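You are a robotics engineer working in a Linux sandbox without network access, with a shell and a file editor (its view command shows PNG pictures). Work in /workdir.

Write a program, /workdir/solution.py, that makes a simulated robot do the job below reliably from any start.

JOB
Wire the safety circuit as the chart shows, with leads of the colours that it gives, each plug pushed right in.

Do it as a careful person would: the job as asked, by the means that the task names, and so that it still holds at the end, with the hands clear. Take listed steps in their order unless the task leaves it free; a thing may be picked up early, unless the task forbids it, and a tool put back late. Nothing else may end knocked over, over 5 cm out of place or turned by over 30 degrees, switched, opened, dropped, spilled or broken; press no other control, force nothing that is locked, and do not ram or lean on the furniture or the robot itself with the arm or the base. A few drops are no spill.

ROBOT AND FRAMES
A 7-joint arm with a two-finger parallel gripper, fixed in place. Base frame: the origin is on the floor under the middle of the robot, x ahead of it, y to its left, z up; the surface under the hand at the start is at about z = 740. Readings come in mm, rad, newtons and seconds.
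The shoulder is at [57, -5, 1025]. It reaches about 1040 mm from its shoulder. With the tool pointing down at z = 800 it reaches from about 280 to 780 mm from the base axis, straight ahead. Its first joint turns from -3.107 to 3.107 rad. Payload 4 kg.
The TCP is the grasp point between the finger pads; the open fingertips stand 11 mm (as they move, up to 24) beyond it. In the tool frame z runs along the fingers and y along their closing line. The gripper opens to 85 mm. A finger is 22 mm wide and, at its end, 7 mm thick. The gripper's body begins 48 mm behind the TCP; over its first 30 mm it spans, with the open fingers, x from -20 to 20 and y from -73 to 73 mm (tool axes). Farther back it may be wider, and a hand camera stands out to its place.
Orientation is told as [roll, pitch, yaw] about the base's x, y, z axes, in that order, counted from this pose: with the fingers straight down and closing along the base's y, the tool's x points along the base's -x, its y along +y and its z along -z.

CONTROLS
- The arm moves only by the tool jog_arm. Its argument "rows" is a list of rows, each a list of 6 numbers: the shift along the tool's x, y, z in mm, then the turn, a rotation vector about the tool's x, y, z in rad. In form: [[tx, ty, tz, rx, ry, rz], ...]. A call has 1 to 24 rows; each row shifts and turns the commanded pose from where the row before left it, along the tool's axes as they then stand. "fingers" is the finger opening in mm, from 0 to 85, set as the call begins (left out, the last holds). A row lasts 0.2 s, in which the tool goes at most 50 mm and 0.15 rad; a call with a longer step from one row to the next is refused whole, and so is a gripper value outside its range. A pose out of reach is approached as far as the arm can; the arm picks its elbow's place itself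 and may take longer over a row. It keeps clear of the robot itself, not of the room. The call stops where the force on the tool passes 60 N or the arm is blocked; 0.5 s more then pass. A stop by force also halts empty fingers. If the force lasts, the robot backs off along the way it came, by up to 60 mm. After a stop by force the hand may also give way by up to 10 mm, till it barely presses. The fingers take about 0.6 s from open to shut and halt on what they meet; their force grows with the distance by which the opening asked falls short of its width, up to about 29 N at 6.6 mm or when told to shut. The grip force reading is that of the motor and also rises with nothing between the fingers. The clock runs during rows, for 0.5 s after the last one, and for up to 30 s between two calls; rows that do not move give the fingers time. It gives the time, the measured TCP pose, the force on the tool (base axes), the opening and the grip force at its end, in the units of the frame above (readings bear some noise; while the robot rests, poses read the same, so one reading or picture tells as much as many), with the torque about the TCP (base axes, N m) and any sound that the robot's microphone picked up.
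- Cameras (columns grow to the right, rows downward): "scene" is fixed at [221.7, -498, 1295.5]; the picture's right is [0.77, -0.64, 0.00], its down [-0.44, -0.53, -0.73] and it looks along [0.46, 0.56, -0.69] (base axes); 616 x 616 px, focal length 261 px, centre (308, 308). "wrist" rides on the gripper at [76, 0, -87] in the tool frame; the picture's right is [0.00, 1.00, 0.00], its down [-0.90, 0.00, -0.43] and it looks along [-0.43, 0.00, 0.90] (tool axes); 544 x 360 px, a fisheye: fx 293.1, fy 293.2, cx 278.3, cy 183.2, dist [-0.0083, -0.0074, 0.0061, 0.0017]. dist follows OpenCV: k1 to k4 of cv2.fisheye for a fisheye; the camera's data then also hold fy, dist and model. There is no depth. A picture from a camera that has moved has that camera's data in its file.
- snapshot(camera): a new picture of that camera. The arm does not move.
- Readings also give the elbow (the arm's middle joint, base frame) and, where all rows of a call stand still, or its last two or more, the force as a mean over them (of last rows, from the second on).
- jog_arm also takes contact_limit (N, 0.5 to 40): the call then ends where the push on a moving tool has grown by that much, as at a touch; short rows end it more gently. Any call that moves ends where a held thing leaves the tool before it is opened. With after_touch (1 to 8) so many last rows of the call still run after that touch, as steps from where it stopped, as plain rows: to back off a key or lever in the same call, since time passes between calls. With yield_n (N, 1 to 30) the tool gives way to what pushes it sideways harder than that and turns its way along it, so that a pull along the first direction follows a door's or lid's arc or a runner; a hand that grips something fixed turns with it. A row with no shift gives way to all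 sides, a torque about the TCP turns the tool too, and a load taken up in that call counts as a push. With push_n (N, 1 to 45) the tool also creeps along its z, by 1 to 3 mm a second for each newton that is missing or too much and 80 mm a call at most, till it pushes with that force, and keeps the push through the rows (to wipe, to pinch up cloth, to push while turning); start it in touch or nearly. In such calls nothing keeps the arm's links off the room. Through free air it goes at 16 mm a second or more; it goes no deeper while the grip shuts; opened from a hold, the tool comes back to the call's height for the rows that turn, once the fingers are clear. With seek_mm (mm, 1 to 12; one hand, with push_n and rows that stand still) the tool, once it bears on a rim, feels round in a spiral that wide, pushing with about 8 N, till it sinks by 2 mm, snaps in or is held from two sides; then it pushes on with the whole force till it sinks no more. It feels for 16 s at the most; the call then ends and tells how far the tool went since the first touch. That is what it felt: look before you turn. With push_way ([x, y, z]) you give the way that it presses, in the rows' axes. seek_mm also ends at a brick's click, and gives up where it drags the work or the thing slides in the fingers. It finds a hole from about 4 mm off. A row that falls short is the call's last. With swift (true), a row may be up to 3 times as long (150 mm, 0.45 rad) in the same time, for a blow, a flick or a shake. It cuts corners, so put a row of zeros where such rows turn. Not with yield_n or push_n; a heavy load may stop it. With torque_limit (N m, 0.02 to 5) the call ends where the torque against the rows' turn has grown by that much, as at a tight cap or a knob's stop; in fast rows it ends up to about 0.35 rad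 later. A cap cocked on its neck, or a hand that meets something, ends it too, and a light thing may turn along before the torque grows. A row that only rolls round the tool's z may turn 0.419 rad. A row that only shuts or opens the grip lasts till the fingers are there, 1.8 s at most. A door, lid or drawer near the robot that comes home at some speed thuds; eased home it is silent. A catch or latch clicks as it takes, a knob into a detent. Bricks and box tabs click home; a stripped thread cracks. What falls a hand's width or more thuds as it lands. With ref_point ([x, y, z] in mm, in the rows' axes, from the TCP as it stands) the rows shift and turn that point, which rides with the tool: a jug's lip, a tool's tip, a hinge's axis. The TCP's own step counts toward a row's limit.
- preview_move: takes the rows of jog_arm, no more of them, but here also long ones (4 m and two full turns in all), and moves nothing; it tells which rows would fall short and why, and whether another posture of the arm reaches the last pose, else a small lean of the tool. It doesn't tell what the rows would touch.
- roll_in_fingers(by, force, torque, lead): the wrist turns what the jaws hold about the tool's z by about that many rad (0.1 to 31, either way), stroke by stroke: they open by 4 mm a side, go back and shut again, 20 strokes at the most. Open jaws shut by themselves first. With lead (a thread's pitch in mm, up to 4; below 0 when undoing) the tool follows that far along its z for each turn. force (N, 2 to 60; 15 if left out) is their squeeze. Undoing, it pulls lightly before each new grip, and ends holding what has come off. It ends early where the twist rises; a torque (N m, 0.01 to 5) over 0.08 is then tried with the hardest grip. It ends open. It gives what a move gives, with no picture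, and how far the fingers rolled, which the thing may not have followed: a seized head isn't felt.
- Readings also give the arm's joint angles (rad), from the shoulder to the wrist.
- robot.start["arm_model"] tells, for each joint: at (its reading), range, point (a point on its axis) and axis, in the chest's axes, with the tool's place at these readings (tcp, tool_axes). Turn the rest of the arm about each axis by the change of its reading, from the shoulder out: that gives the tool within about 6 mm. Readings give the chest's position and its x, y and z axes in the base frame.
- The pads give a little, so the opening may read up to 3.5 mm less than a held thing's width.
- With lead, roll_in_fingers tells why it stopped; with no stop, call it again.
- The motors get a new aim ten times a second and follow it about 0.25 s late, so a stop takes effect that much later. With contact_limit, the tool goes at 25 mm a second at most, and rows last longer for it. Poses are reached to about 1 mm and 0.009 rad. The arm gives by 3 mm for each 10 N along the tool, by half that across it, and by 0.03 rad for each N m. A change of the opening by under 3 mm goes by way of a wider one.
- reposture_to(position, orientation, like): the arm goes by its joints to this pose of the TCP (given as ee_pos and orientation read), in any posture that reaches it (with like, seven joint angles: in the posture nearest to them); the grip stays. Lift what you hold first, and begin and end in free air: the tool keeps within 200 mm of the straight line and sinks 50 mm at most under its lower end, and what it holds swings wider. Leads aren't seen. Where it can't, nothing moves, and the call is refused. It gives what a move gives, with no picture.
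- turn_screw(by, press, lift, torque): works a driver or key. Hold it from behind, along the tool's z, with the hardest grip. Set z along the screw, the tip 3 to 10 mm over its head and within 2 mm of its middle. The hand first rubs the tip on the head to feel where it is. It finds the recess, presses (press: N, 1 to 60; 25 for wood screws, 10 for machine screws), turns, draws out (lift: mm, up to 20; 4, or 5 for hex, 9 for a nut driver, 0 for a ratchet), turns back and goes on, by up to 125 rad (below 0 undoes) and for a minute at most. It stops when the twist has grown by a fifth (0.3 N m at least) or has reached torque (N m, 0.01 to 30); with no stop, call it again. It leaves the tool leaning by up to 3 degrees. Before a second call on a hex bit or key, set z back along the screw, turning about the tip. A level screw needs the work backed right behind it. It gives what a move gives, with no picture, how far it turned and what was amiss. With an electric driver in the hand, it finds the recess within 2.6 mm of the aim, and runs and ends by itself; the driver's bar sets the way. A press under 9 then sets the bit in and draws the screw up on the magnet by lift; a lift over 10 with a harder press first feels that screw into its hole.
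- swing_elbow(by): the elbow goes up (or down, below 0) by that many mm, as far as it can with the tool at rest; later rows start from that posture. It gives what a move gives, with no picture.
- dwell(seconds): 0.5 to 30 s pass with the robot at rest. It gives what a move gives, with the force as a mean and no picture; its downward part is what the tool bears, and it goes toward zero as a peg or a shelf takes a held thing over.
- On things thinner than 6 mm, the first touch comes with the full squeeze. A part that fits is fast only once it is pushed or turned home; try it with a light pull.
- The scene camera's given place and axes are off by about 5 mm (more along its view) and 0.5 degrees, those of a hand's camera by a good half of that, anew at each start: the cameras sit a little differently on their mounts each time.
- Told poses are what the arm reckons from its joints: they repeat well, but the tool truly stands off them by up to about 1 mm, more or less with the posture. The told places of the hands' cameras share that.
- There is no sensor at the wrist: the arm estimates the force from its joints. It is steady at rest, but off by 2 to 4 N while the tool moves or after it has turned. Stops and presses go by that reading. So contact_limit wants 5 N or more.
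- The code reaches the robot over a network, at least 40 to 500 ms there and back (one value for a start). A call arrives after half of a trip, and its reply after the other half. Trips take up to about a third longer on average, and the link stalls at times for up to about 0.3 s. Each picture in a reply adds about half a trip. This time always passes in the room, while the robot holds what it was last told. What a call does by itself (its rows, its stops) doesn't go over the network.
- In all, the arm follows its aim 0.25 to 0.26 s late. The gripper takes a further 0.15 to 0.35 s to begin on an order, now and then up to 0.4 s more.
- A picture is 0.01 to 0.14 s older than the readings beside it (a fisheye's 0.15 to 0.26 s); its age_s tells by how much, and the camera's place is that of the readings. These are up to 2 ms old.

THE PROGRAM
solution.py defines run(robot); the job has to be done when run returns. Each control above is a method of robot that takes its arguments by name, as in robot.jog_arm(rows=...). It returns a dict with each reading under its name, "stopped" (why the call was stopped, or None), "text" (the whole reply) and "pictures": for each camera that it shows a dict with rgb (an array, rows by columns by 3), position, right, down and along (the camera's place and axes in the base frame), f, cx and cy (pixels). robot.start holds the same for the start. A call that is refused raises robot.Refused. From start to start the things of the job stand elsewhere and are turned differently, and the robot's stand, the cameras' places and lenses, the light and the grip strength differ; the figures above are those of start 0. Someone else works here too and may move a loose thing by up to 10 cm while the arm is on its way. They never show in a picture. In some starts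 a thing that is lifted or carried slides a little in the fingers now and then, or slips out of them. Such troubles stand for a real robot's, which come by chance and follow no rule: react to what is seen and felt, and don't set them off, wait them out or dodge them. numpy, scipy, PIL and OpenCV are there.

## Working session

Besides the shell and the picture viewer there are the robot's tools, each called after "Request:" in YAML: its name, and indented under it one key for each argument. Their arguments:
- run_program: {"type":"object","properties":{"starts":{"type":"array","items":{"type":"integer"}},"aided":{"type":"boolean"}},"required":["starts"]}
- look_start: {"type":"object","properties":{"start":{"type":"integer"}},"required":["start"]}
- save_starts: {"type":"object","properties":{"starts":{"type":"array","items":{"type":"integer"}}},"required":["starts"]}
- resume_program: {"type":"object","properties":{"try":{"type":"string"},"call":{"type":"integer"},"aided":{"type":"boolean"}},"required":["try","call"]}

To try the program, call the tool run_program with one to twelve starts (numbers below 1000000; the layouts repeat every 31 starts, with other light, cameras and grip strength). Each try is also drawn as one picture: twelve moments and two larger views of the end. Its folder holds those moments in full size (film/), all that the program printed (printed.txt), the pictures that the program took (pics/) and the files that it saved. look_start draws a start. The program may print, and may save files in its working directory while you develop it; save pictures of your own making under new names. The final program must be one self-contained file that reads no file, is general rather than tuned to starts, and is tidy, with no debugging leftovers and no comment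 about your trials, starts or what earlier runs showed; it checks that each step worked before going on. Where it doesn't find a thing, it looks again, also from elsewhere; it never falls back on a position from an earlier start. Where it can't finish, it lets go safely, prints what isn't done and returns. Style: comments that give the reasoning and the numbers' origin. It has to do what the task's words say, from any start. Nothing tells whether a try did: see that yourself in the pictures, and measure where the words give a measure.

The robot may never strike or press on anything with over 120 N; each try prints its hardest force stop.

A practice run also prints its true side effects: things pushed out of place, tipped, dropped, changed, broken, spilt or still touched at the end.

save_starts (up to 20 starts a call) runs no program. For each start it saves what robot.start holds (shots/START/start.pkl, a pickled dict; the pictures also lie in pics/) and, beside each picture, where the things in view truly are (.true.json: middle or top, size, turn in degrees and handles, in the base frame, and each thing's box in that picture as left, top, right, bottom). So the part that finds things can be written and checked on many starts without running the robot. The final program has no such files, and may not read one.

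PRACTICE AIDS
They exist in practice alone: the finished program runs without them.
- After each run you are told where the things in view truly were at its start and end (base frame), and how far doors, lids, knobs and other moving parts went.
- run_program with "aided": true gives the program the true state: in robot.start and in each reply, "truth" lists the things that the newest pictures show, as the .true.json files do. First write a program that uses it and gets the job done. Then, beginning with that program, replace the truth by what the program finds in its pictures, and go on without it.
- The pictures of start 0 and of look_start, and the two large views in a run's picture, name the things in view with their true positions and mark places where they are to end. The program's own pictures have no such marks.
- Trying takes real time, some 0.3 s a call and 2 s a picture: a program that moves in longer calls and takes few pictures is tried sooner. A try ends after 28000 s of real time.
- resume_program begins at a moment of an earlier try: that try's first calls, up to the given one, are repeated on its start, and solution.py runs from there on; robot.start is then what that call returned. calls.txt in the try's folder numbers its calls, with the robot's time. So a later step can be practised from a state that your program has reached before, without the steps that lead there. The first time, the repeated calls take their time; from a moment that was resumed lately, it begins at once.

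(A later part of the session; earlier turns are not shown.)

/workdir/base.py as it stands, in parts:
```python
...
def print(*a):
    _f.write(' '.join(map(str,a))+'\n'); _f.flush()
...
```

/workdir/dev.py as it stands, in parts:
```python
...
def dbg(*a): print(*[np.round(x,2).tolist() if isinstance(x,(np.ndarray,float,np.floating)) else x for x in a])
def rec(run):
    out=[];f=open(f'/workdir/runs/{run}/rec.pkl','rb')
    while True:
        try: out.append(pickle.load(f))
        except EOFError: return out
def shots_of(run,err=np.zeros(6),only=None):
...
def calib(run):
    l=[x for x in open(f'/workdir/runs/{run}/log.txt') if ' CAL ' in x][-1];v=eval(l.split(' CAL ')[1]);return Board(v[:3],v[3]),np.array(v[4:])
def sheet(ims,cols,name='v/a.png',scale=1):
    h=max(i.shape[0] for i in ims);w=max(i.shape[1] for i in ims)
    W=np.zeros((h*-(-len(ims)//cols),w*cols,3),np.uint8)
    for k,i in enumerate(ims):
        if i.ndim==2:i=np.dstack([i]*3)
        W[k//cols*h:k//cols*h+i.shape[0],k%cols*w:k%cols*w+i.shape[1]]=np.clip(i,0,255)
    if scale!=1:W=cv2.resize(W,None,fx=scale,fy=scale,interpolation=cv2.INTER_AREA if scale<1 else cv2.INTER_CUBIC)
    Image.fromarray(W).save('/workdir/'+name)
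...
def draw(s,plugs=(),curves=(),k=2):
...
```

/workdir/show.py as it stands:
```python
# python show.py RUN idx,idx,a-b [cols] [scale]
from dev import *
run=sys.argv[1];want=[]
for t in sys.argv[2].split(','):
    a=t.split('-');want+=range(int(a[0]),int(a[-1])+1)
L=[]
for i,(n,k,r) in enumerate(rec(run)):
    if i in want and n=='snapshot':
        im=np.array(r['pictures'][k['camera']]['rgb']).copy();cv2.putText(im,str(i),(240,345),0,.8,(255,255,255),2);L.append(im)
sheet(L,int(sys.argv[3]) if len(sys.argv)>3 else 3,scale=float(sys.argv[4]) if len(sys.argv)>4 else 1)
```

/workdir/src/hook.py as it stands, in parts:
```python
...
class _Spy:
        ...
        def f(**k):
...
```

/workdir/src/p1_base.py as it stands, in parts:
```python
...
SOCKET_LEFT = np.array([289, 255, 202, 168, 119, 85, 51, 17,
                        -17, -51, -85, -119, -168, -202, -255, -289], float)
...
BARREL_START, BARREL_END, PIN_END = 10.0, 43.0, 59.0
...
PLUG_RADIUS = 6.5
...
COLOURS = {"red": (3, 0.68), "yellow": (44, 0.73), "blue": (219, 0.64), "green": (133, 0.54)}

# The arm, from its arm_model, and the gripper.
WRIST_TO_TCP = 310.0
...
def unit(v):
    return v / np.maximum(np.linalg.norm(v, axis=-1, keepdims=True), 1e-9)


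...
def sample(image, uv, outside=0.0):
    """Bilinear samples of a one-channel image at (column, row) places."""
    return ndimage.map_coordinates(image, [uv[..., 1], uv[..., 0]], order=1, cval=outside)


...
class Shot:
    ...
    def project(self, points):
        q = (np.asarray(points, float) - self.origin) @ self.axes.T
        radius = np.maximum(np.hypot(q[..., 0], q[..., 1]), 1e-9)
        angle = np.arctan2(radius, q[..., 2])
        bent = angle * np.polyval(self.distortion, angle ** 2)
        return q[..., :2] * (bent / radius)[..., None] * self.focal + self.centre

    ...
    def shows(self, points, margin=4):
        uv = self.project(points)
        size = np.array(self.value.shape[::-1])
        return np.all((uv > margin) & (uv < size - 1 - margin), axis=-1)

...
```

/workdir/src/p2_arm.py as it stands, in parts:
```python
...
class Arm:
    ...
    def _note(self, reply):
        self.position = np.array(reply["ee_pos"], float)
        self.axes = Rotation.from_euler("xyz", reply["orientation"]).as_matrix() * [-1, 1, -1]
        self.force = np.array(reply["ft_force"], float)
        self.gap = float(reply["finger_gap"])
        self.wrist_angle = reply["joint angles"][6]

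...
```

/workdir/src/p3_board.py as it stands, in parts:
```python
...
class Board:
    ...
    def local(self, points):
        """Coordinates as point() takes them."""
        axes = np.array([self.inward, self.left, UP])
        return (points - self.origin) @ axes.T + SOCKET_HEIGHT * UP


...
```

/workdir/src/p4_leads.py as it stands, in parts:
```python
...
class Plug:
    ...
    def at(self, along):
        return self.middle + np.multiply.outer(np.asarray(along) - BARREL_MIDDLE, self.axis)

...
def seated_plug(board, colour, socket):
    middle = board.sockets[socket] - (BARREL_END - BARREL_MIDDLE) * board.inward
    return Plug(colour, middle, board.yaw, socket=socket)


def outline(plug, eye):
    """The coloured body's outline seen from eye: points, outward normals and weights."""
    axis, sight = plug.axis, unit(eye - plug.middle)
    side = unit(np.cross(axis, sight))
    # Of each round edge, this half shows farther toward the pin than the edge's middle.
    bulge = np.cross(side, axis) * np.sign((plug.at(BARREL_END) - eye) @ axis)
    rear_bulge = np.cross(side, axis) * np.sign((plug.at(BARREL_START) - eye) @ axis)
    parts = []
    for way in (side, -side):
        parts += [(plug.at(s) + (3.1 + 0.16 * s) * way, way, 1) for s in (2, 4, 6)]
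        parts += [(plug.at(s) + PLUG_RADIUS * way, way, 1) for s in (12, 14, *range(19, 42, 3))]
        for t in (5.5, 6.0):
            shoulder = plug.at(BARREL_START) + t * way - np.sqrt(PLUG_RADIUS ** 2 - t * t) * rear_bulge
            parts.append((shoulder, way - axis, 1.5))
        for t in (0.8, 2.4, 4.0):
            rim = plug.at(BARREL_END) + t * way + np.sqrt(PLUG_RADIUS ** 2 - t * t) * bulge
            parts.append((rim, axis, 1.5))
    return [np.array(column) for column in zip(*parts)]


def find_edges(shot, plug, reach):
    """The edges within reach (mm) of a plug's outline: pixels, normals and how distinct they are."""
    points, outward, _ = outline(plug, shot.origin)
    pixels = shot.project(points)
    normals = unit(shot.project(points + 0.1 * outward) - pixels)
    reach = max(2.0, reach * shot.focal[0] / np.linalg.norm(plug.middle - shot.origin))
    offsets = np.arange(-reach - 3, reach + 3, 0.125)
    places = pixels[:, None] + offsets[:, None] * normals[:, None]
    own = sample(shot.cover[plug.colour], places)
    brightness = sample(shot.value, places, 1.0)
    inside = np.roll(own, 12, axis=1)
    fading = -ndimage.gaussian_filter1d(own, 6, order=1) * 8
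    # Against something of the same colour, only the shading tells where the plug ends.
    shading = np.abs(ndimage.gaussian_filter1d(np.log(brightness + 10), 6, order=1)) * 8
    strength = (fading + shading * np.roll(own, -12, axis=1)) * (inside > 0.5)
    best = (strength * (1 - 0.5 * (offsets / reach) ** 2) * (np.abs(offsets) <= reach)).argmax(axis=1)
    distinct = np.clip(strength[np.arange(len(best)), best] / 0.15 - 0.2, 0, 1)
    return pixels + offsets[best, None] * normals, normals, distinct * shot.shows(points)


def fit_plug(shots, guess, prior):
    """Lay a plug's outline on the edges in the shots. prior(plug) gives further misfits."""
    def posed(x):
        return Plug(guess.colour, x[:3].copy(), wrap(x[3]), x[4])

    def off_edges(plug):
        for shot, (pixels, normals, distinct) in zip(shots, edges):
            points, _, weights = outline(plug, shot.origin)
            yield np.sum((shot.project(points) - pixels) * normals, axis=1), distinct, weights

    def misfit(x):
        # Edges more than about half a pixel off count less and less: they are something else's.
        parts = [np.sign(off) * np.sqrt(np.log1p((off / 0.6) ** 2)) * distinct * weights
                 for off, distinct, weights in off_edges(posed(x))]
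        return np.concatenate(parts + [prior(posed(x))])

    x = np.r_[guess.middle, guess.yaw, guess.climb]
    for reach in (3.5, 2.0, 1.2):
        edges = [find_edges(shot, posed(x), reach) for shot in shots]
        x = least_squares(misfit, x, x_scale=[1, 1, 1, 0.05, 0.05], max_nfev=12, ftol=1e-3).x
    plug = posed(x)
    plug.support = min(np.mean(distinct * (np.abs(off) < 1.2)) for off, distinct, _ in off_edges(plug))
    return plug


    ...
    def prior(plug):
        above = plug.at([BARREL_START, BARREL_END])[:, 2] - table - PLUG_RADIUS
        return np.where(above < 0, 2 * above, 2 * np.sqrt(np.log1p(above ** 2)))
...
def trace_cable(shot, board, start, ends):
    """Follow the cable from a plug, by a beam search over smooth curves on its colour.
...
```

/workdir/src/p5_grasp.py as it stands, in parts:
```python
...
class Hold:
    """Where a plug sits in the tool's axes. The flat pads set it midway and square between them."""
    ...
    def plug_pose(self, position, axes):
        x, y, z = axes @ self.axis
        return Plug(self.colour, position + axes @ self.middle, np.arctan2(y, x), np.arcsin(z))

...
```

View /workdir/v/b.png

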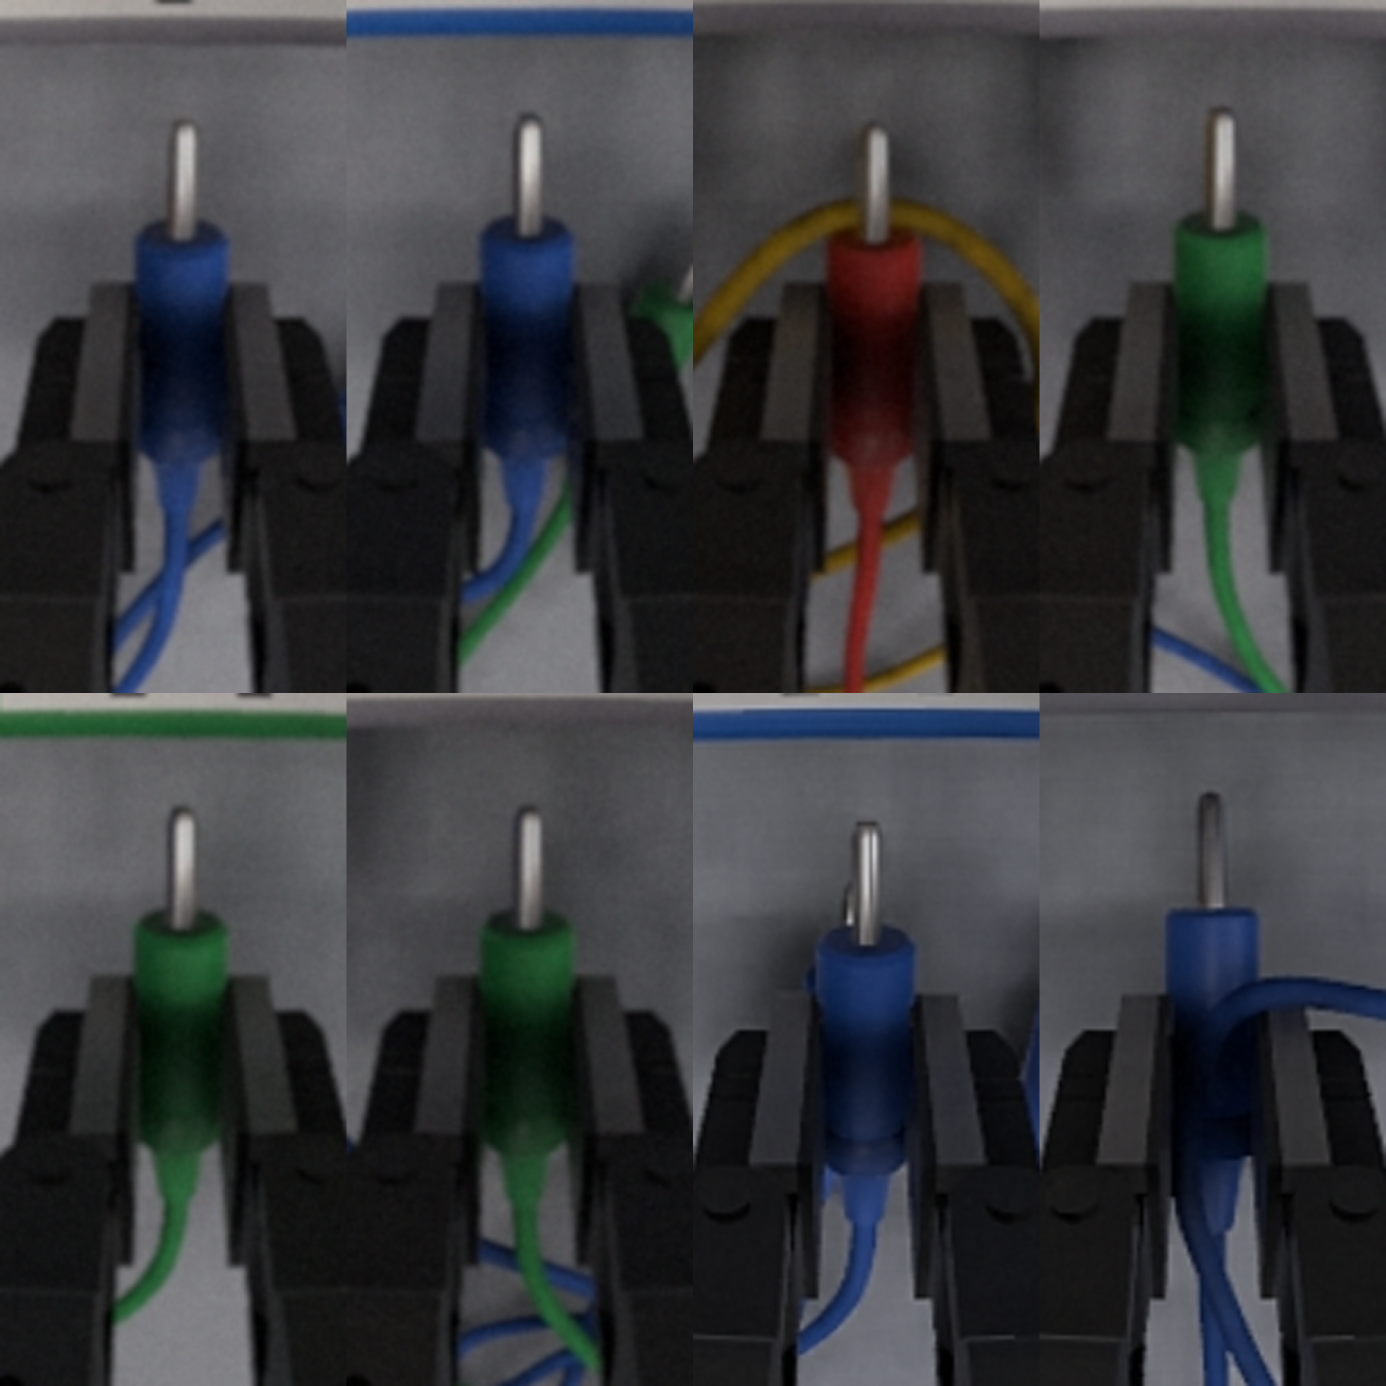

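View /workdir/v/a.png

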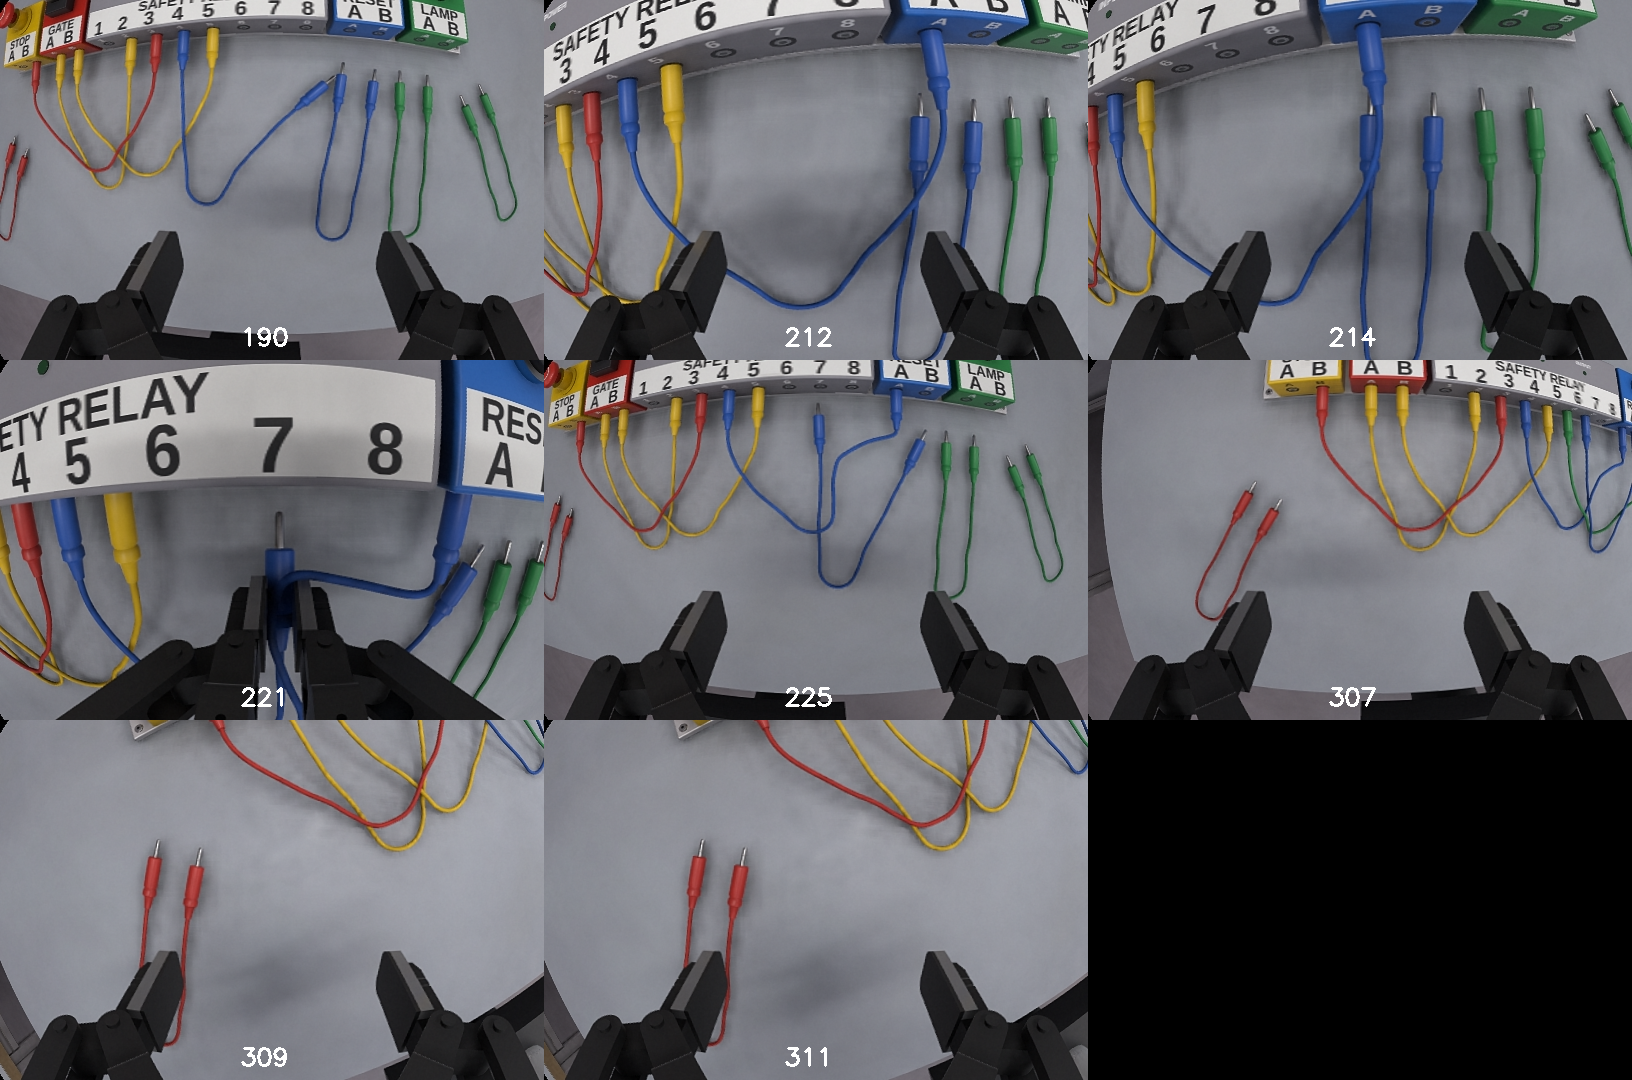

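```bash
cd /workdir && cat > /tmp/a.py <<'E'
from dev import *
for run in ('008_start0','008_start1','008_start10'):
    R=rec(run);J=np.array([[i]+r['joint angles']+r['elbow'] for i,(n,k,r) in enumerate(R) if 'ee_pos' in r])
    dbg(run,J[3:].min(0),J[3:].max(0))
    if run=='008_start0':
        for j in J[::12]: dbg(j)
        for i in (312,313,314): print(R[i][2]['text'].replace('\n',' | ')[:520])
print(R[0][2]['arm_model']['range'])
E
python - < /tmp/a.py; grep -A3 "^\[311" runs/008_start0/log.txt | cut -c1-200
```

```text
008_start0 [4.0, -0.1, 0.4, 0.42, 1.18, 0.66, -2.05, -3.06, -21.0, -35.1, 969.8] [349.0, 1.84, 1.69, 2.33, 2.35, 2.59, 0.2, -0.87, 453.2, 414.0, 1410.0]
[0.0, -0.49, 0.52, -1.08, 1.36, 0.45, 1.53, 2.59, 235.1, -104.1, 1394.2]
[22.0, 0.75, 0.41, 1.57, 2.0, 2.45, -1.06, -2.03, 195.9, 109.9, 1408.2]
[40.0, 0.78, 1.12, 1.23, 1.58, 2.0, -1.19, -2.48, 337.0, 261.0, 1203.9]
[56.0, 0.96, 1.05, 1.12, 1.66, 2.02, -1.1, -2.0, 278.9, 297.1, 1227.1]
[71.0, 1.15, 0.84, 1.29, 2.18, 1.78, -0.83, -1.99, 199.1, 287.0, 1299.9]
[86.0, 0.85, 1.16, 1.21, 1.39, 2.03, -1.26, -2.73, 323.1, 285.0, 1187.2]
[103.0, 0.59, 1.15, 1.28, 1.56, 1.94, -1.25, -2.28, 387.0, 208.0, 1189.2]
[119.0, 1.18, 1.18, 1.3, 1.76, 1.87, -1.2, -2.51, 219.1, 358.0, 1178.2]
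[135.0, 1.08, 0.89, 1.2, 1.96, 1.83, -1.11, -1.3, 224.1, 288.1, 1285.1]
[149.0, 0.94, 1.26, 1.32, 1.21, 1.94, -1.41, -2.93, 306.1, 319.0, 1146.1]
[165.0, 0.68, 1.1, 1.24, 1.66, 1.96, -1.18, -2.29, 361.0, 229.1, 1210.0]
[182.0, 0.48, 1.08, 1.31, 1.62, 2.02, -1.24, -2.6, 396.9, 164.2, 1215.9]
[197.0, 0.44, 1.19, 1.28, 1.66, 1.92, -1.19, -2.87, 421.1, 158.0, 1174.2]
[213.0, 0.39, 0.89, 1.21, 1.99, 1.79, -0.96, -1.76, 368.8, 115.9, 1286.1]
[230.0, 0.26, 1.05, 1.22, 1.57, 2.06, -1.21, -2.44, 418.9, 85.0, 1228.3]
[244.0, 0.78, 0.53, 1.54, 1.91, 2.36, -1.13, -2.12, 222.1, 146.1, 1385.1]
[260.0, 0.39, 1.08, 1.11, 1.48, 2.08, -1.18, -2.26, 410.0, 132.9, 1218.0]
[277.0, 0.49, 1.04, 1.12, 1.59, 2.06, -1.12, -2.24, 388.0, 164.1, 1231.0]
[293.0, 0.12, 1.18, 1.23, 1.46, 1.99, -1.22, -2.89, 449.1, 38.9, 1180.1]
[308.0, 1.41, 1.65, 2.28, 1.86, 1.68, -1.99, -3.06, 143.1, 411.1, 987.0]
[325.0, 1.39, 1.68, 2.31, 1.85, 1.66, -2.04, -3.06, 152.0, 408.0, 976.0]
[341.0, 1.42, 1.64, 2.26, 1.86, 1.69, -1.97, -3.06, 141.0, 411.9, 988.9]
time: 476.8 | ee_pos: [441.2, 269.2, 886.4] | orientation: [0.004, 0.279, 2.769] | ft_force: [0.5, 0.6, 2.6] | moment: [0.01, 0.27, -0.08] | finger_gap: 22.6 | gripper_force: 0.1 | joint angles: [1.382, 1.682, 2.327, 1.855, 1.656, -2.047, -3.056] | elbow: [153.9, 406.7, 973.2] | out of reach, approached as far as the arm can: row 1 (row 1: joint 6, 7 at its end (1 is at the shoulder); short by 27.0 mm and 0.087 rad) | joints allow a turn about the tool's z of: [0.0, -6.109] | chest position: [0.0, -0.0, 1024.7] | c
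time: 477.6 | ee_pos: [440.5, 270.1, 885.4] | orientation: [0.004, 0.279, 2.769] | ft_force: [-0.3, 0.6, 2.5] | moment: [-0.13, 0.17, 0.01] | finger_gap: 22.6 | gripper_force: 0.1 | joint angles: [1.384, 1.686, 2.325, 1.857, 1.656, -2.047, -3.06] | elbow: [152.9, 407.0, 972.1] | out of reach, approached as far as the arm can: row 1 (row 1: joint 6, 7 at its end (1 is at the shoulder); short by 16.0 mm and 0.035 rad) | joints allow a turn about the tool's z of: [0.0, -6.109] | chest position: [0.0, -0.0, 1024.7] | c
time: 478.6 | ee_pos: [440.5, 270.2, 885.2] | orientation: [0.007, 0.278, 2.771] | ft_force: [-0.6, 0.6, 2.6] | moment: [-0.06, 0.08, 0.06] | finger_gap: 22.6 | gripper_force: 0.0 | joint angles: [1.384, 1.686, 2.325, 1.852, 1.658, -2.047, -3.06] | elbow: [152.9, 407.0, 972.1] | out of reach, approached as far as the arm can: row 1 (row 1: joint 6, 7 at its end (1 is at the shoulder); short by 16.0 mm and 0.035 rad) | joints allow a turn about the tool's z of: [0.0, -6.109] | chest position: [0.0, -0.0, 1024.7] | c
008_start1 [4.0, -1.31, 0.04, -1.31, 0.93, -0.33, -0.39, -1.79, 75.0, -287.1, 1195.2] [385.0, 1.06, 1.16, 0.74, 2.31, 1.12, 1.44, 0.79, 435.0, 251.1, 1445.1]
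008_start10 [4.0, -0.45, 0.17, -0.53, 0.53, -1.11, -0.22, -0.95, 121.9, -121.0, 1106.9] [405.0, 1.29, 1.36, 1.29, 2.22, 0.29, 1.44, 1.77, 434.1, 364.0, 1438.8]
[[-3.05433, 3.05433], [-2.19911, 2.19911], [-3.05433, 3.05433], [0.03491, 2.53073], [-3.05433, 3.05433], [-2.04204, 2.04204], [-3.05433, 3.05433]]
[311 475]    found red [(1.94, [514.0, 360.0, 747.0], -35), (1.94, [492.0, 327.0, 747.0], -34)]
[311 475] MEASURE red [493.94, 325.54, 747.27] -34.55 0.48 support 1.0 moved 0.76
[311 475] GRASP 24 opening 23.0 crowding 0.0 lean [0.08, -0.0]
[312 477]   . jog 6 {'fingers': 23.000000000000004} [441.2, 269.2, 886.4] [0.004, 0.279, 2.769] F [0.5, 0.6, 2.6] g 22.6 j7 -3.06  
[313 478]   . jog 10  [440.5, 270.1, 885.4] [0.004, 0.279, 2.769] F [-0.3, 0.6, 2.5] g 22.6 j7 -3.06  
[314 479]   . jog 10  [440.5, 270.2, 885.2] [0.007, 0.278, 2.771] F [-0.6, 0.6, 2.6] g 22.6 j7 -3.06  
```

```bash
cd /workdir && grep "MOVE\|PAIR" runs/008_start1/log.txt | cut -c1-250 | head -24; python show.py 008_start1 $(grep "MOVE" runs/008_start1/log.txt | sed 's/^\[\([0-9]*\).*/\1/' | tr '\n' ',')386 4 0.85
```

```text
[19 38] PAIR red [(None, [546.0, 300.0], -26), (None, [459.0, 406.0], 26), (None, [563.0, 336.0], -26), (None, [477.0, 370.0], 25)] [([(0, 1, 70), (2, 3, 70)], 132.6), ([(0, 2, 12), (1, 3, 16)], 0.0), ([(1, 2, 70), (0, 3, 70)], 132.6)]
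[21 43] PAIR yellow [(None, [560.0, 140.0], 1), (None, [561.0, 100.0], 1), (None, [561.0, 184.0], 13), (None, [552.0, 223.0], 13)] [([(0, 1, 12), (2, 3, 11)], 0.0), ([(0, 2, 70), (1, 3, 70)], 126.8), ([(1, 2, 12), (0, 3, 12)], 15.7)]
[23 47] PAIR blue [(None, [561.0, 27.0], 8), (None, [536.0, -117.0], -67), (None, [559.0, 46.0], 7), (None, [574.0, -92.0], -34)] [([(0, 1, 19), (2, 3, 29)], 37.1), ([(0, 2, 17), (1, 3, 13)], 0.0), ([(1, 2, 30), (0, 3, 18)], 38.1)]
[25 51] PAIR green [(None, [559.0, -210.0], -22), (None, [642.0, -330.0], -29), (None, [623.0, -365.0], -29), (None, [574.0, -173.0], -22)] [([(0, 1, 70), (2, 3, 70)], 61.9), ([(0, 2, 70), (1, 3, 70)], 61.9), ([(1, 2, 28), (0, 3, 70)], 0.0)]
[27 56] PAIR blue [(None, [536.0, -117.0], -67), (None, [560.0, 28.0], 8), (None, [558.0, 47.0], 7), (None, [573.0, -91.0], -35)] [([(0, 1, 19), (2, 3, 31)], 51.7), ([(0, 2, 29), (1, 3, 19)], 49.0), ([(1, 2, 16), (0, 3, 13)], 0.0)]
[27 56] MOVE blue [535.59, -116.59, 745.99] -> 10
[49 97] PAIR blue [(10, [627.0, -35.0], 0), (None, [599.0, -83.0], -49), (None, [561.0, 27.0], 11), (None, [559.0, 46.0], 7)] [([(0, 1, 10), (2, 3, 15)], 0.0), ([(0, 2, 29), (1, 3, 70)], 99.4), ([(1, 2, 70), (0, 3, 70)], 141.8)]
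[49 97] MOVE blue [598.76, -82.96, 746.01] -> 13
[71 139] PAIR yellow [(None, [561.0, 184.0], 13), (None, [560.0, 141.0], 1), (None, [552.0, 223.0], 13), (None, [561.0, 101.0], 2)] [([(0, 1, 70), (2, 3, 70)], 145.0), ([(0, 2, 11), (1, 3, 12)], 0.0), ([(1, 2, 11), (0, 3, 13)], 15.8)]
[71 139] MOVE yellow [560.96, 184.28, 746.07] -> 5
[93 177] PAIR yellow [(5, [627.0, 135.0], 0), (None, [554.0, 224.0], 29), (None, [561.0, 101.0], 1), (None, [560.0, 141.0], 2)] [([(0, 1, 6), (2, 3, 70)], 0.0), ([(0, 2, 13), (1, 3, 70)], 22.6), ([(1, 2, 70), (0, 3, 9)], 29.2)]
[93 177] MOVE yellow [554.45, 224.21, 746.09] -> 2
[117 219] PAIR blue [(10, [627.0, -35.0], 0), (13, [627.0, -152.0], 0), (None, [559.0, 43.0], 29), (None, [565.0, 15.0], 46)] [([(0, 1, 41), (2, 3, 16)], 0.0), ([(0, 2, 70), (1, 3, 32)], 69.0), ([(1, 2, 70), (0, 3, 70)], 111.2)]
[117 219] MOVE blue [564.66, 14.87, 746.04] -> 12
[139 258] PAIR blue [(10, [627.0, -35.0], 0), (13, [627.0, -152.0], 0), (12, [627.0, -118.0], 0), (None, [555.0, 44.0], 46)] [([(0, 1, 15), (2, 3, 13)], 0.0), ([(0, 2, 14), (1, 3, 18)], 21.8), ([(1, 2, 16), (0, 3, 23)], 39.0)]
[139 258] MOVE blue [555.02, 43.8, 746.02] -> 7
[161 298] PAIR yellow [(5, [627.0, 135.0], 0), (2, [627.0, 252.0], 0), (None, [561.0, 101.0], 1), (None, [560.0, 141.0], 1)] [([(0, 1, 10), (2, 3, 14)], 0.0), ([(0, 2, 70), (1, 3, 26)], 94.7), ([(1, 2, 70), (0, 3, 70)], 143.7)]
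[161 298] MOVE yellow [560.34, 140.75, 746.09] -> 3
[181 333] PAIR yellow [(5, [627.0, 135.0], 0), (2, [627.0, 252.0], 0), (3, [627.0, 218.0], 0), (None, [566.0, 104.0], -36)] [([(0, 1, 9), (2, 3, 8)], 0.0), ([(0, 2, 9), (1, 3, 9)], 19.8), ([(1, 2, 70), (0, 3, 70)], 151.8)]
[181 333] MOVE yellow [566.18, 103.54, 746.08] -> 8
[203 373] PAIR red [(None, [546.0, 300.0], -26), (None, [459.0, 406.0], 26), (None, [563.0, 336.0], -26), (None, [477.0, 370.0], 25)] [([(0, 1, 70), (2, 3, 70)], 144.0), ([(0, 2, 11), (1, 3, 15)], 0.0), ([(1, 2, 70), (0, 3, 70)], 143.9)]
[203 373] MOVE red [545.91, 300.39, 746.04] -> 6
[226 421] PAIR red [(6, [627.0, 101.0], 0), (None, [547.0, 282.0], 50), (None, [476.0, 370.0], 26), (None, [459.0, 406.0], 26)] [([(0, 1, 13), (2, 3, 24)], 0.0), ([(0, 2, 70), (1, 3, 70)], 122.2), ([(1, 2, 70), (0, 3, 70)], 125.6)]
[226 421] MOVE red [547.01, 282.19, 746.06] -> 1
```

View /workdir/v/a.png

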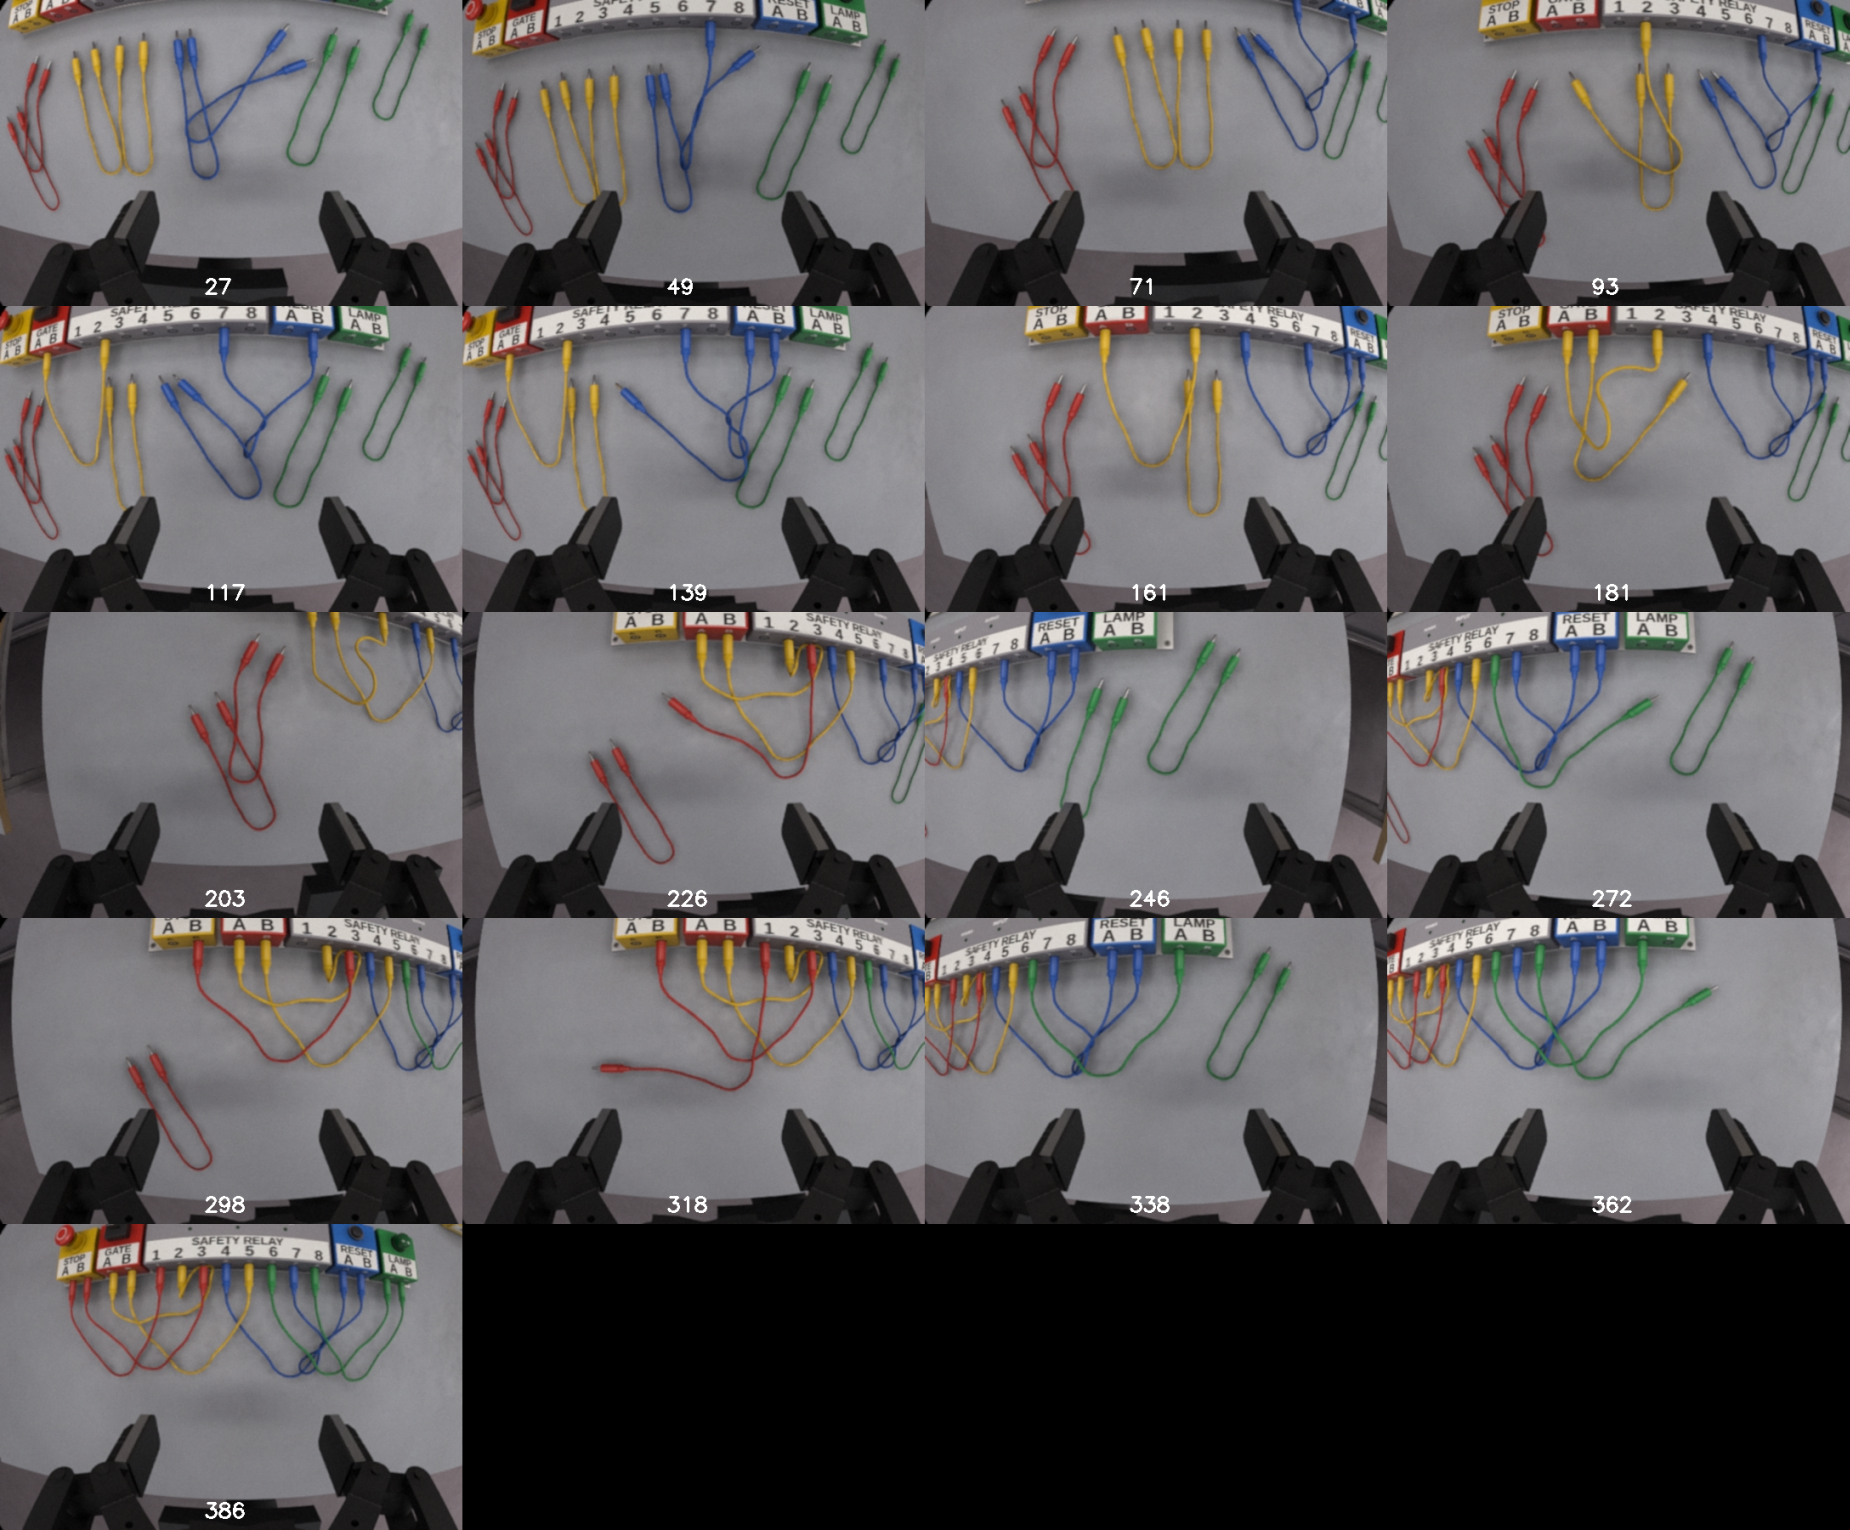

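```bash
cd /workdir
python - <<'E'
p='src/p4_leads.py';s=open(p).read()
a=s.index('def outline');b=s.index('def fit_plug')
s=s[:a]+'''def outline(plug, eye):
    """The coloured body's outline seen from eye: points, outward normals and weights.

    The last six points are on the rim of the barrel's front.
    """
    axis, sight = plug.axis, unit(eye - plug.middle)
    side = unit(np.cross(axis, sight))
    # Of each round edge, this half shows farther toward the pin than the edge's middle.
    bulge = np.cross(side, axis) * np.sign((plug.at(BARREL_END) - eye) @ axis)
    rear_bulge = np.cross(side, axis) * np.sign((plug.at(BARREL_START) - eye) @ axis)
    parts, rim = [], []
    for way in (side, -side):
        parts += [(plug.at(s) + (3.1 + 0.16 * s) * way, way, 1) for s in (2, 4, 6)]
        parts += [(plug.at(s) + PLUG_RADIUS * way, way, 1) for s in (12, 14, *range(19, 42, 3))]
        for t in (5.5, 6.0):
            shoulder = plug.at(BARREL_START) + t * way - np.sqrt(PLUG_RADIUS ** 2 - t * t) * rear_bulge
            parts.append((shoulder, way - axis, 1.5))
        for t in (3.0, 3.8, 4.6):
            point = plug.at(BARREL_END) + t * way + np.sqrt(PLUG_RADIUS ** 2 - t * t) * bulge
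            rim.append((point, axis, 1.5))
    return [np.array(column) for column in zip(*parts, *rim)]


def find_edges(shot, plug, reach):
    """The edges within reach (mm) of a plug's outline: pixels, normals and how distinct they are."""
    points, outward, _ = outline(plug, shot.origin)
    pixels = shot.project(points)
    normals = unit(shot.project(points + 0.1 * outward) - pixels)
    reach = max(2.0, reach * shot.focal[0] / np.linalg.norm(plug.middle - shot.origin))
    offsets = np.arange(-reach - 3, reach + 3, 0.125)
    places = pixels[:, None] + offsets[:, None] * normals[:, None]
    own = sample(shot.cover[plug.colour], places)
    inside, outside = np.roll(own, 12, axis=1), np.roll(own, -12, axis=1)
    fading = -ndimage.gaussian_filter1d(own, 6, order=1) * 8
    brightening = ndimage.gaussian_filter1d(np.log(sample(shot.value, places) + 10), 6, order=1) * 8
    # Against something of the same colour, only the shading tells where the plug ends.
    strength = (fading + np.abs(brightening) * outside) * (inside > 0.5)
    if unit(shot.origin - plug.at(BARREL_END)) @ plug.axis > 0.1:
        # The barrel's front shows, and it may be too dark to have a colour.
        strength[-6:] = (fading + brightening)[-6:]
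    best = (strength * (1 - 0.5 * (offsets / reach) ** 2) * (np.abs(offsets) <= reach)).argmax(axis=1)
    distinct = np.clip(strength[np.arange(len(best)), best] / 0.15 - 0.2, 0, 1)
    return pixels + offsets[best, None] * normals, normals, distinct * shot.shows(points)


'''+s[b:]
open(p,'w').write(s)
E
cat > t2.py <<'E'
from dev import *
import re
L=[];D=[]
for run in sys.argv[1:]:
    b,e=calib(run);I={int(l[1:].split()[0]):l for l in open(f'runs/{run}/log.txt') if 'INHAND' in l};S=shots_of(run,e,I);out=[]
    for i,l in I.items():
        c=np.array(eval(l.split('centre')[1]));d=np.array(eval(re.search(r'INHAND (\[.*?\])',l)[1]));s=S[i]
        col=max(COLOURS,key=lambda k:sample(s.cover[k],s.project(c+np.array([[8,0,0],[-20,0,0],[-25,0,0]]))).sum())
        exp=Plug(col,c-d-[3,0,0],b.yaw);h=Hold(exp,*s.tool);exp=h.plug_pose(*s.tool);f=fit_plug([s],exp,h.prior(*s.tool))
        out.append([i,*(f.middle-exp.middle)[[0,2]],(f.at(59)-exp.at(59))[2],np.degrees(f.climb),f.support])
        if len(out)%4==1:L.append(draw(s,[f],k=5)[140*5:290*5,245*5:315*5])
    out=np.array(out);print(run);np.set_printoptions(linewidth=200,suppress=True,precision=1);print(out.T)
sheet(L[:10],5)
E
python t2.py 008_start1 008_start0 008_start10; cat > /tmp/a.py <<'E'
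from dev import *
np.set_printoptions(linewidth=200,suppress=True,precision=0)
for run,i in (('008_start10',406),('008_start1',386)):
    b,e=calib(run);s=shots_of(run,e,[i])[i]
    for col,a,c in [('red', 0, 4), ('red', 1, 6), ('yellow', 2, 5), ('yellow', 3, 8), ('green', 9, 14), ('green', 11, 15)]:
        P,Q=seated_plug(b,col,a),seated_plug(b,col,c);r=trace_cable(s,b,P,[Q])[0]
        if r:
            x=b.local(r[Q][1]);print(col,SOCKET_LEFT[a]-SOCKET_LEFT[c],round(r[Q][0]),len(x),x[:35:6,0],(SOCKET_LEFT[a]-x[:35:6,1]),(x[::-1][:35:6,1]-SOCKET_LEFT[c]))
E
python - < /tmp/a.py
```

```text
008_start1
[[ 37.   60.   83.  105.  129.  151.  171.  191.  213.  236.  256.  283.  308.  328.  349.  373. ]
 [ -1.1  -0.9  -0.8  -0.4  -1.   -1.   -0.9  -0.6  -2.3  -0.4  -0.7  -1.2  -1.   -0.7  -0.7  -1.2]
 [ -1.   -0.4   0.8  -0.5  -0.7  -0.9  -0.4  -0.5  -1.2  -1.   -1.2  -1.4  -0.6  -0.7  -0.9  -1.5]
 [ -0.6  -0.7   0.2   0.5  -0.2  -1.    0.4   0.    0.4   0.3  -0.2  -0.1  -0.5  -0.2  -0.1  -0.1]
 [  0.6  -0.5  -1.    1.9   0.8  -0.1   1.3   0.9   2.9   2.3   1.8   2.3   0.2   0.9   1.3   2.4]
 [  0.8   0.8   0.8   0.8   0.8   0.7   0.7   0.9   0.8   0.8   0.8   0.7   0.8   0.8   0.7   0.6]]
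008_start0
[[ 37.   60.   80.  101.  122.  144.  166.  200.  221.  235.  255.  276.  297. ]
 [ -0.5  -0.5  -0.5  -0.7  -0.8  -0.3  -0.7  -1.2  -0.5  -0.9  -0.8  -0.4  -1.2]
 [ -0.7  -0.6  -0.4  -1.   -1.2  -1.2  -0.8  -1.   -0.7  -1.   -1.1  -1.1  -1.3]
 [  0.5  -0.2   0.3  -0.   -0.1   0.4  -0.4  -0.5  -1.2  -0.6  -1.1  -0.5  -0.8]
 [  2.2   0.8   1.1   1.8   2.    2.9   0.6   0.9  -0.8   0.7   0.    1.    0.9]
 [  0.9   0.9   0.9   0.9   0.7   0.8   0.9   0.8   0.4   0.9   0.9   0.8   0.8]]
008_start10
[[ 40.   62.   83.  105.  127.  149.  181.  202.  220.  243.  265.  285.  311.  332.  352.  374.  396. ]
 [ -0.5  -0.8  -0.9  -0.   -0.9  -0.7  -0.5  -0.9  -0.4  -0.   -0.6  -0.8  -1.2   0.1  -0.7  -0.8  -0.5]
 [ -0.3  -0.8  -0.8   0.1  -0.3  -0.1  -1.   -1.3  -1.5  -1.1  -0.7  -1.5  -1.1  -0.9  -0.7  -0.9  -1.2]
 [ -0.3  -0.4  -0.7  -1.2   0.2  -0.5  -1.5  -0.7  -1.6  -0.1  -0.6  -1.2  -0.8  -1.1  -1.   -0.8   0.1]
 [  0.    0.8   0.3  -2.2   0.9  -0.7  -0.9   1.1  -0.2   1.8   0.3   0.4   0.4  -0.3  -0.5   0.2   2.3]
 [  0.9   0.9   0.8   0.7   0.9   0.8   0.9   0.7   0.7   0.8   0.8   0.8   0.7   0.9   0.8   0.7   0.7]]
red 170.0 14 67 [ -43.  -73. -100. -126. -150. -170.] [-0.  3. 15. 30. 48. 70.] [11. 14. 24. 37. 53. 71.]
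red 204.0 10 68 [ -43.  -72.  -97. -120. -141. -160.] [-0.  5. 21. 41. 62. 85.] [ 5.  9. 24. 43. 65. 85.]
yellow 117.0 13 68 [ -43.  -73. -102. -130. -157. -182.] [-0.  3. 11. 22. 34. 49.] [ 8.  8. 11. 14. 23. 35.]
yellow 185.0 14 69 [ -43.  -72. -100. -123. -146. -166.] [-0.  4. 16. 34. 54. 75.] [-1.  3. 17. 34. 54. 72.]
red 170.0 24 67 [ -43.  -73.  -99. -125. -148. -168.] [-0.  2. 16. 31. 50. 72.] [10. 13. 22. 34. 51. 69.]
red 204.0 17 68 [ -43.  -72.  -92. -112. -134. -156.] [ 0.  6. 28. 50. 70. 91.] [ 5.  8. 20. 36. 56. 79.]
yellow 117.0 31 64 [-43. -70. -83. -76. -72. -69.] [  0.   9.  36.  65.  94. 124.] [  1.  13. -12. -39. -37. -20.]
yellow 185.0 15 68 [ -43.  -72.  -99. -122. -145. -165.] [ 0.  4. 18. 37. 56. 78.] [-1.  3. 18. 35. 55. 74.]
```

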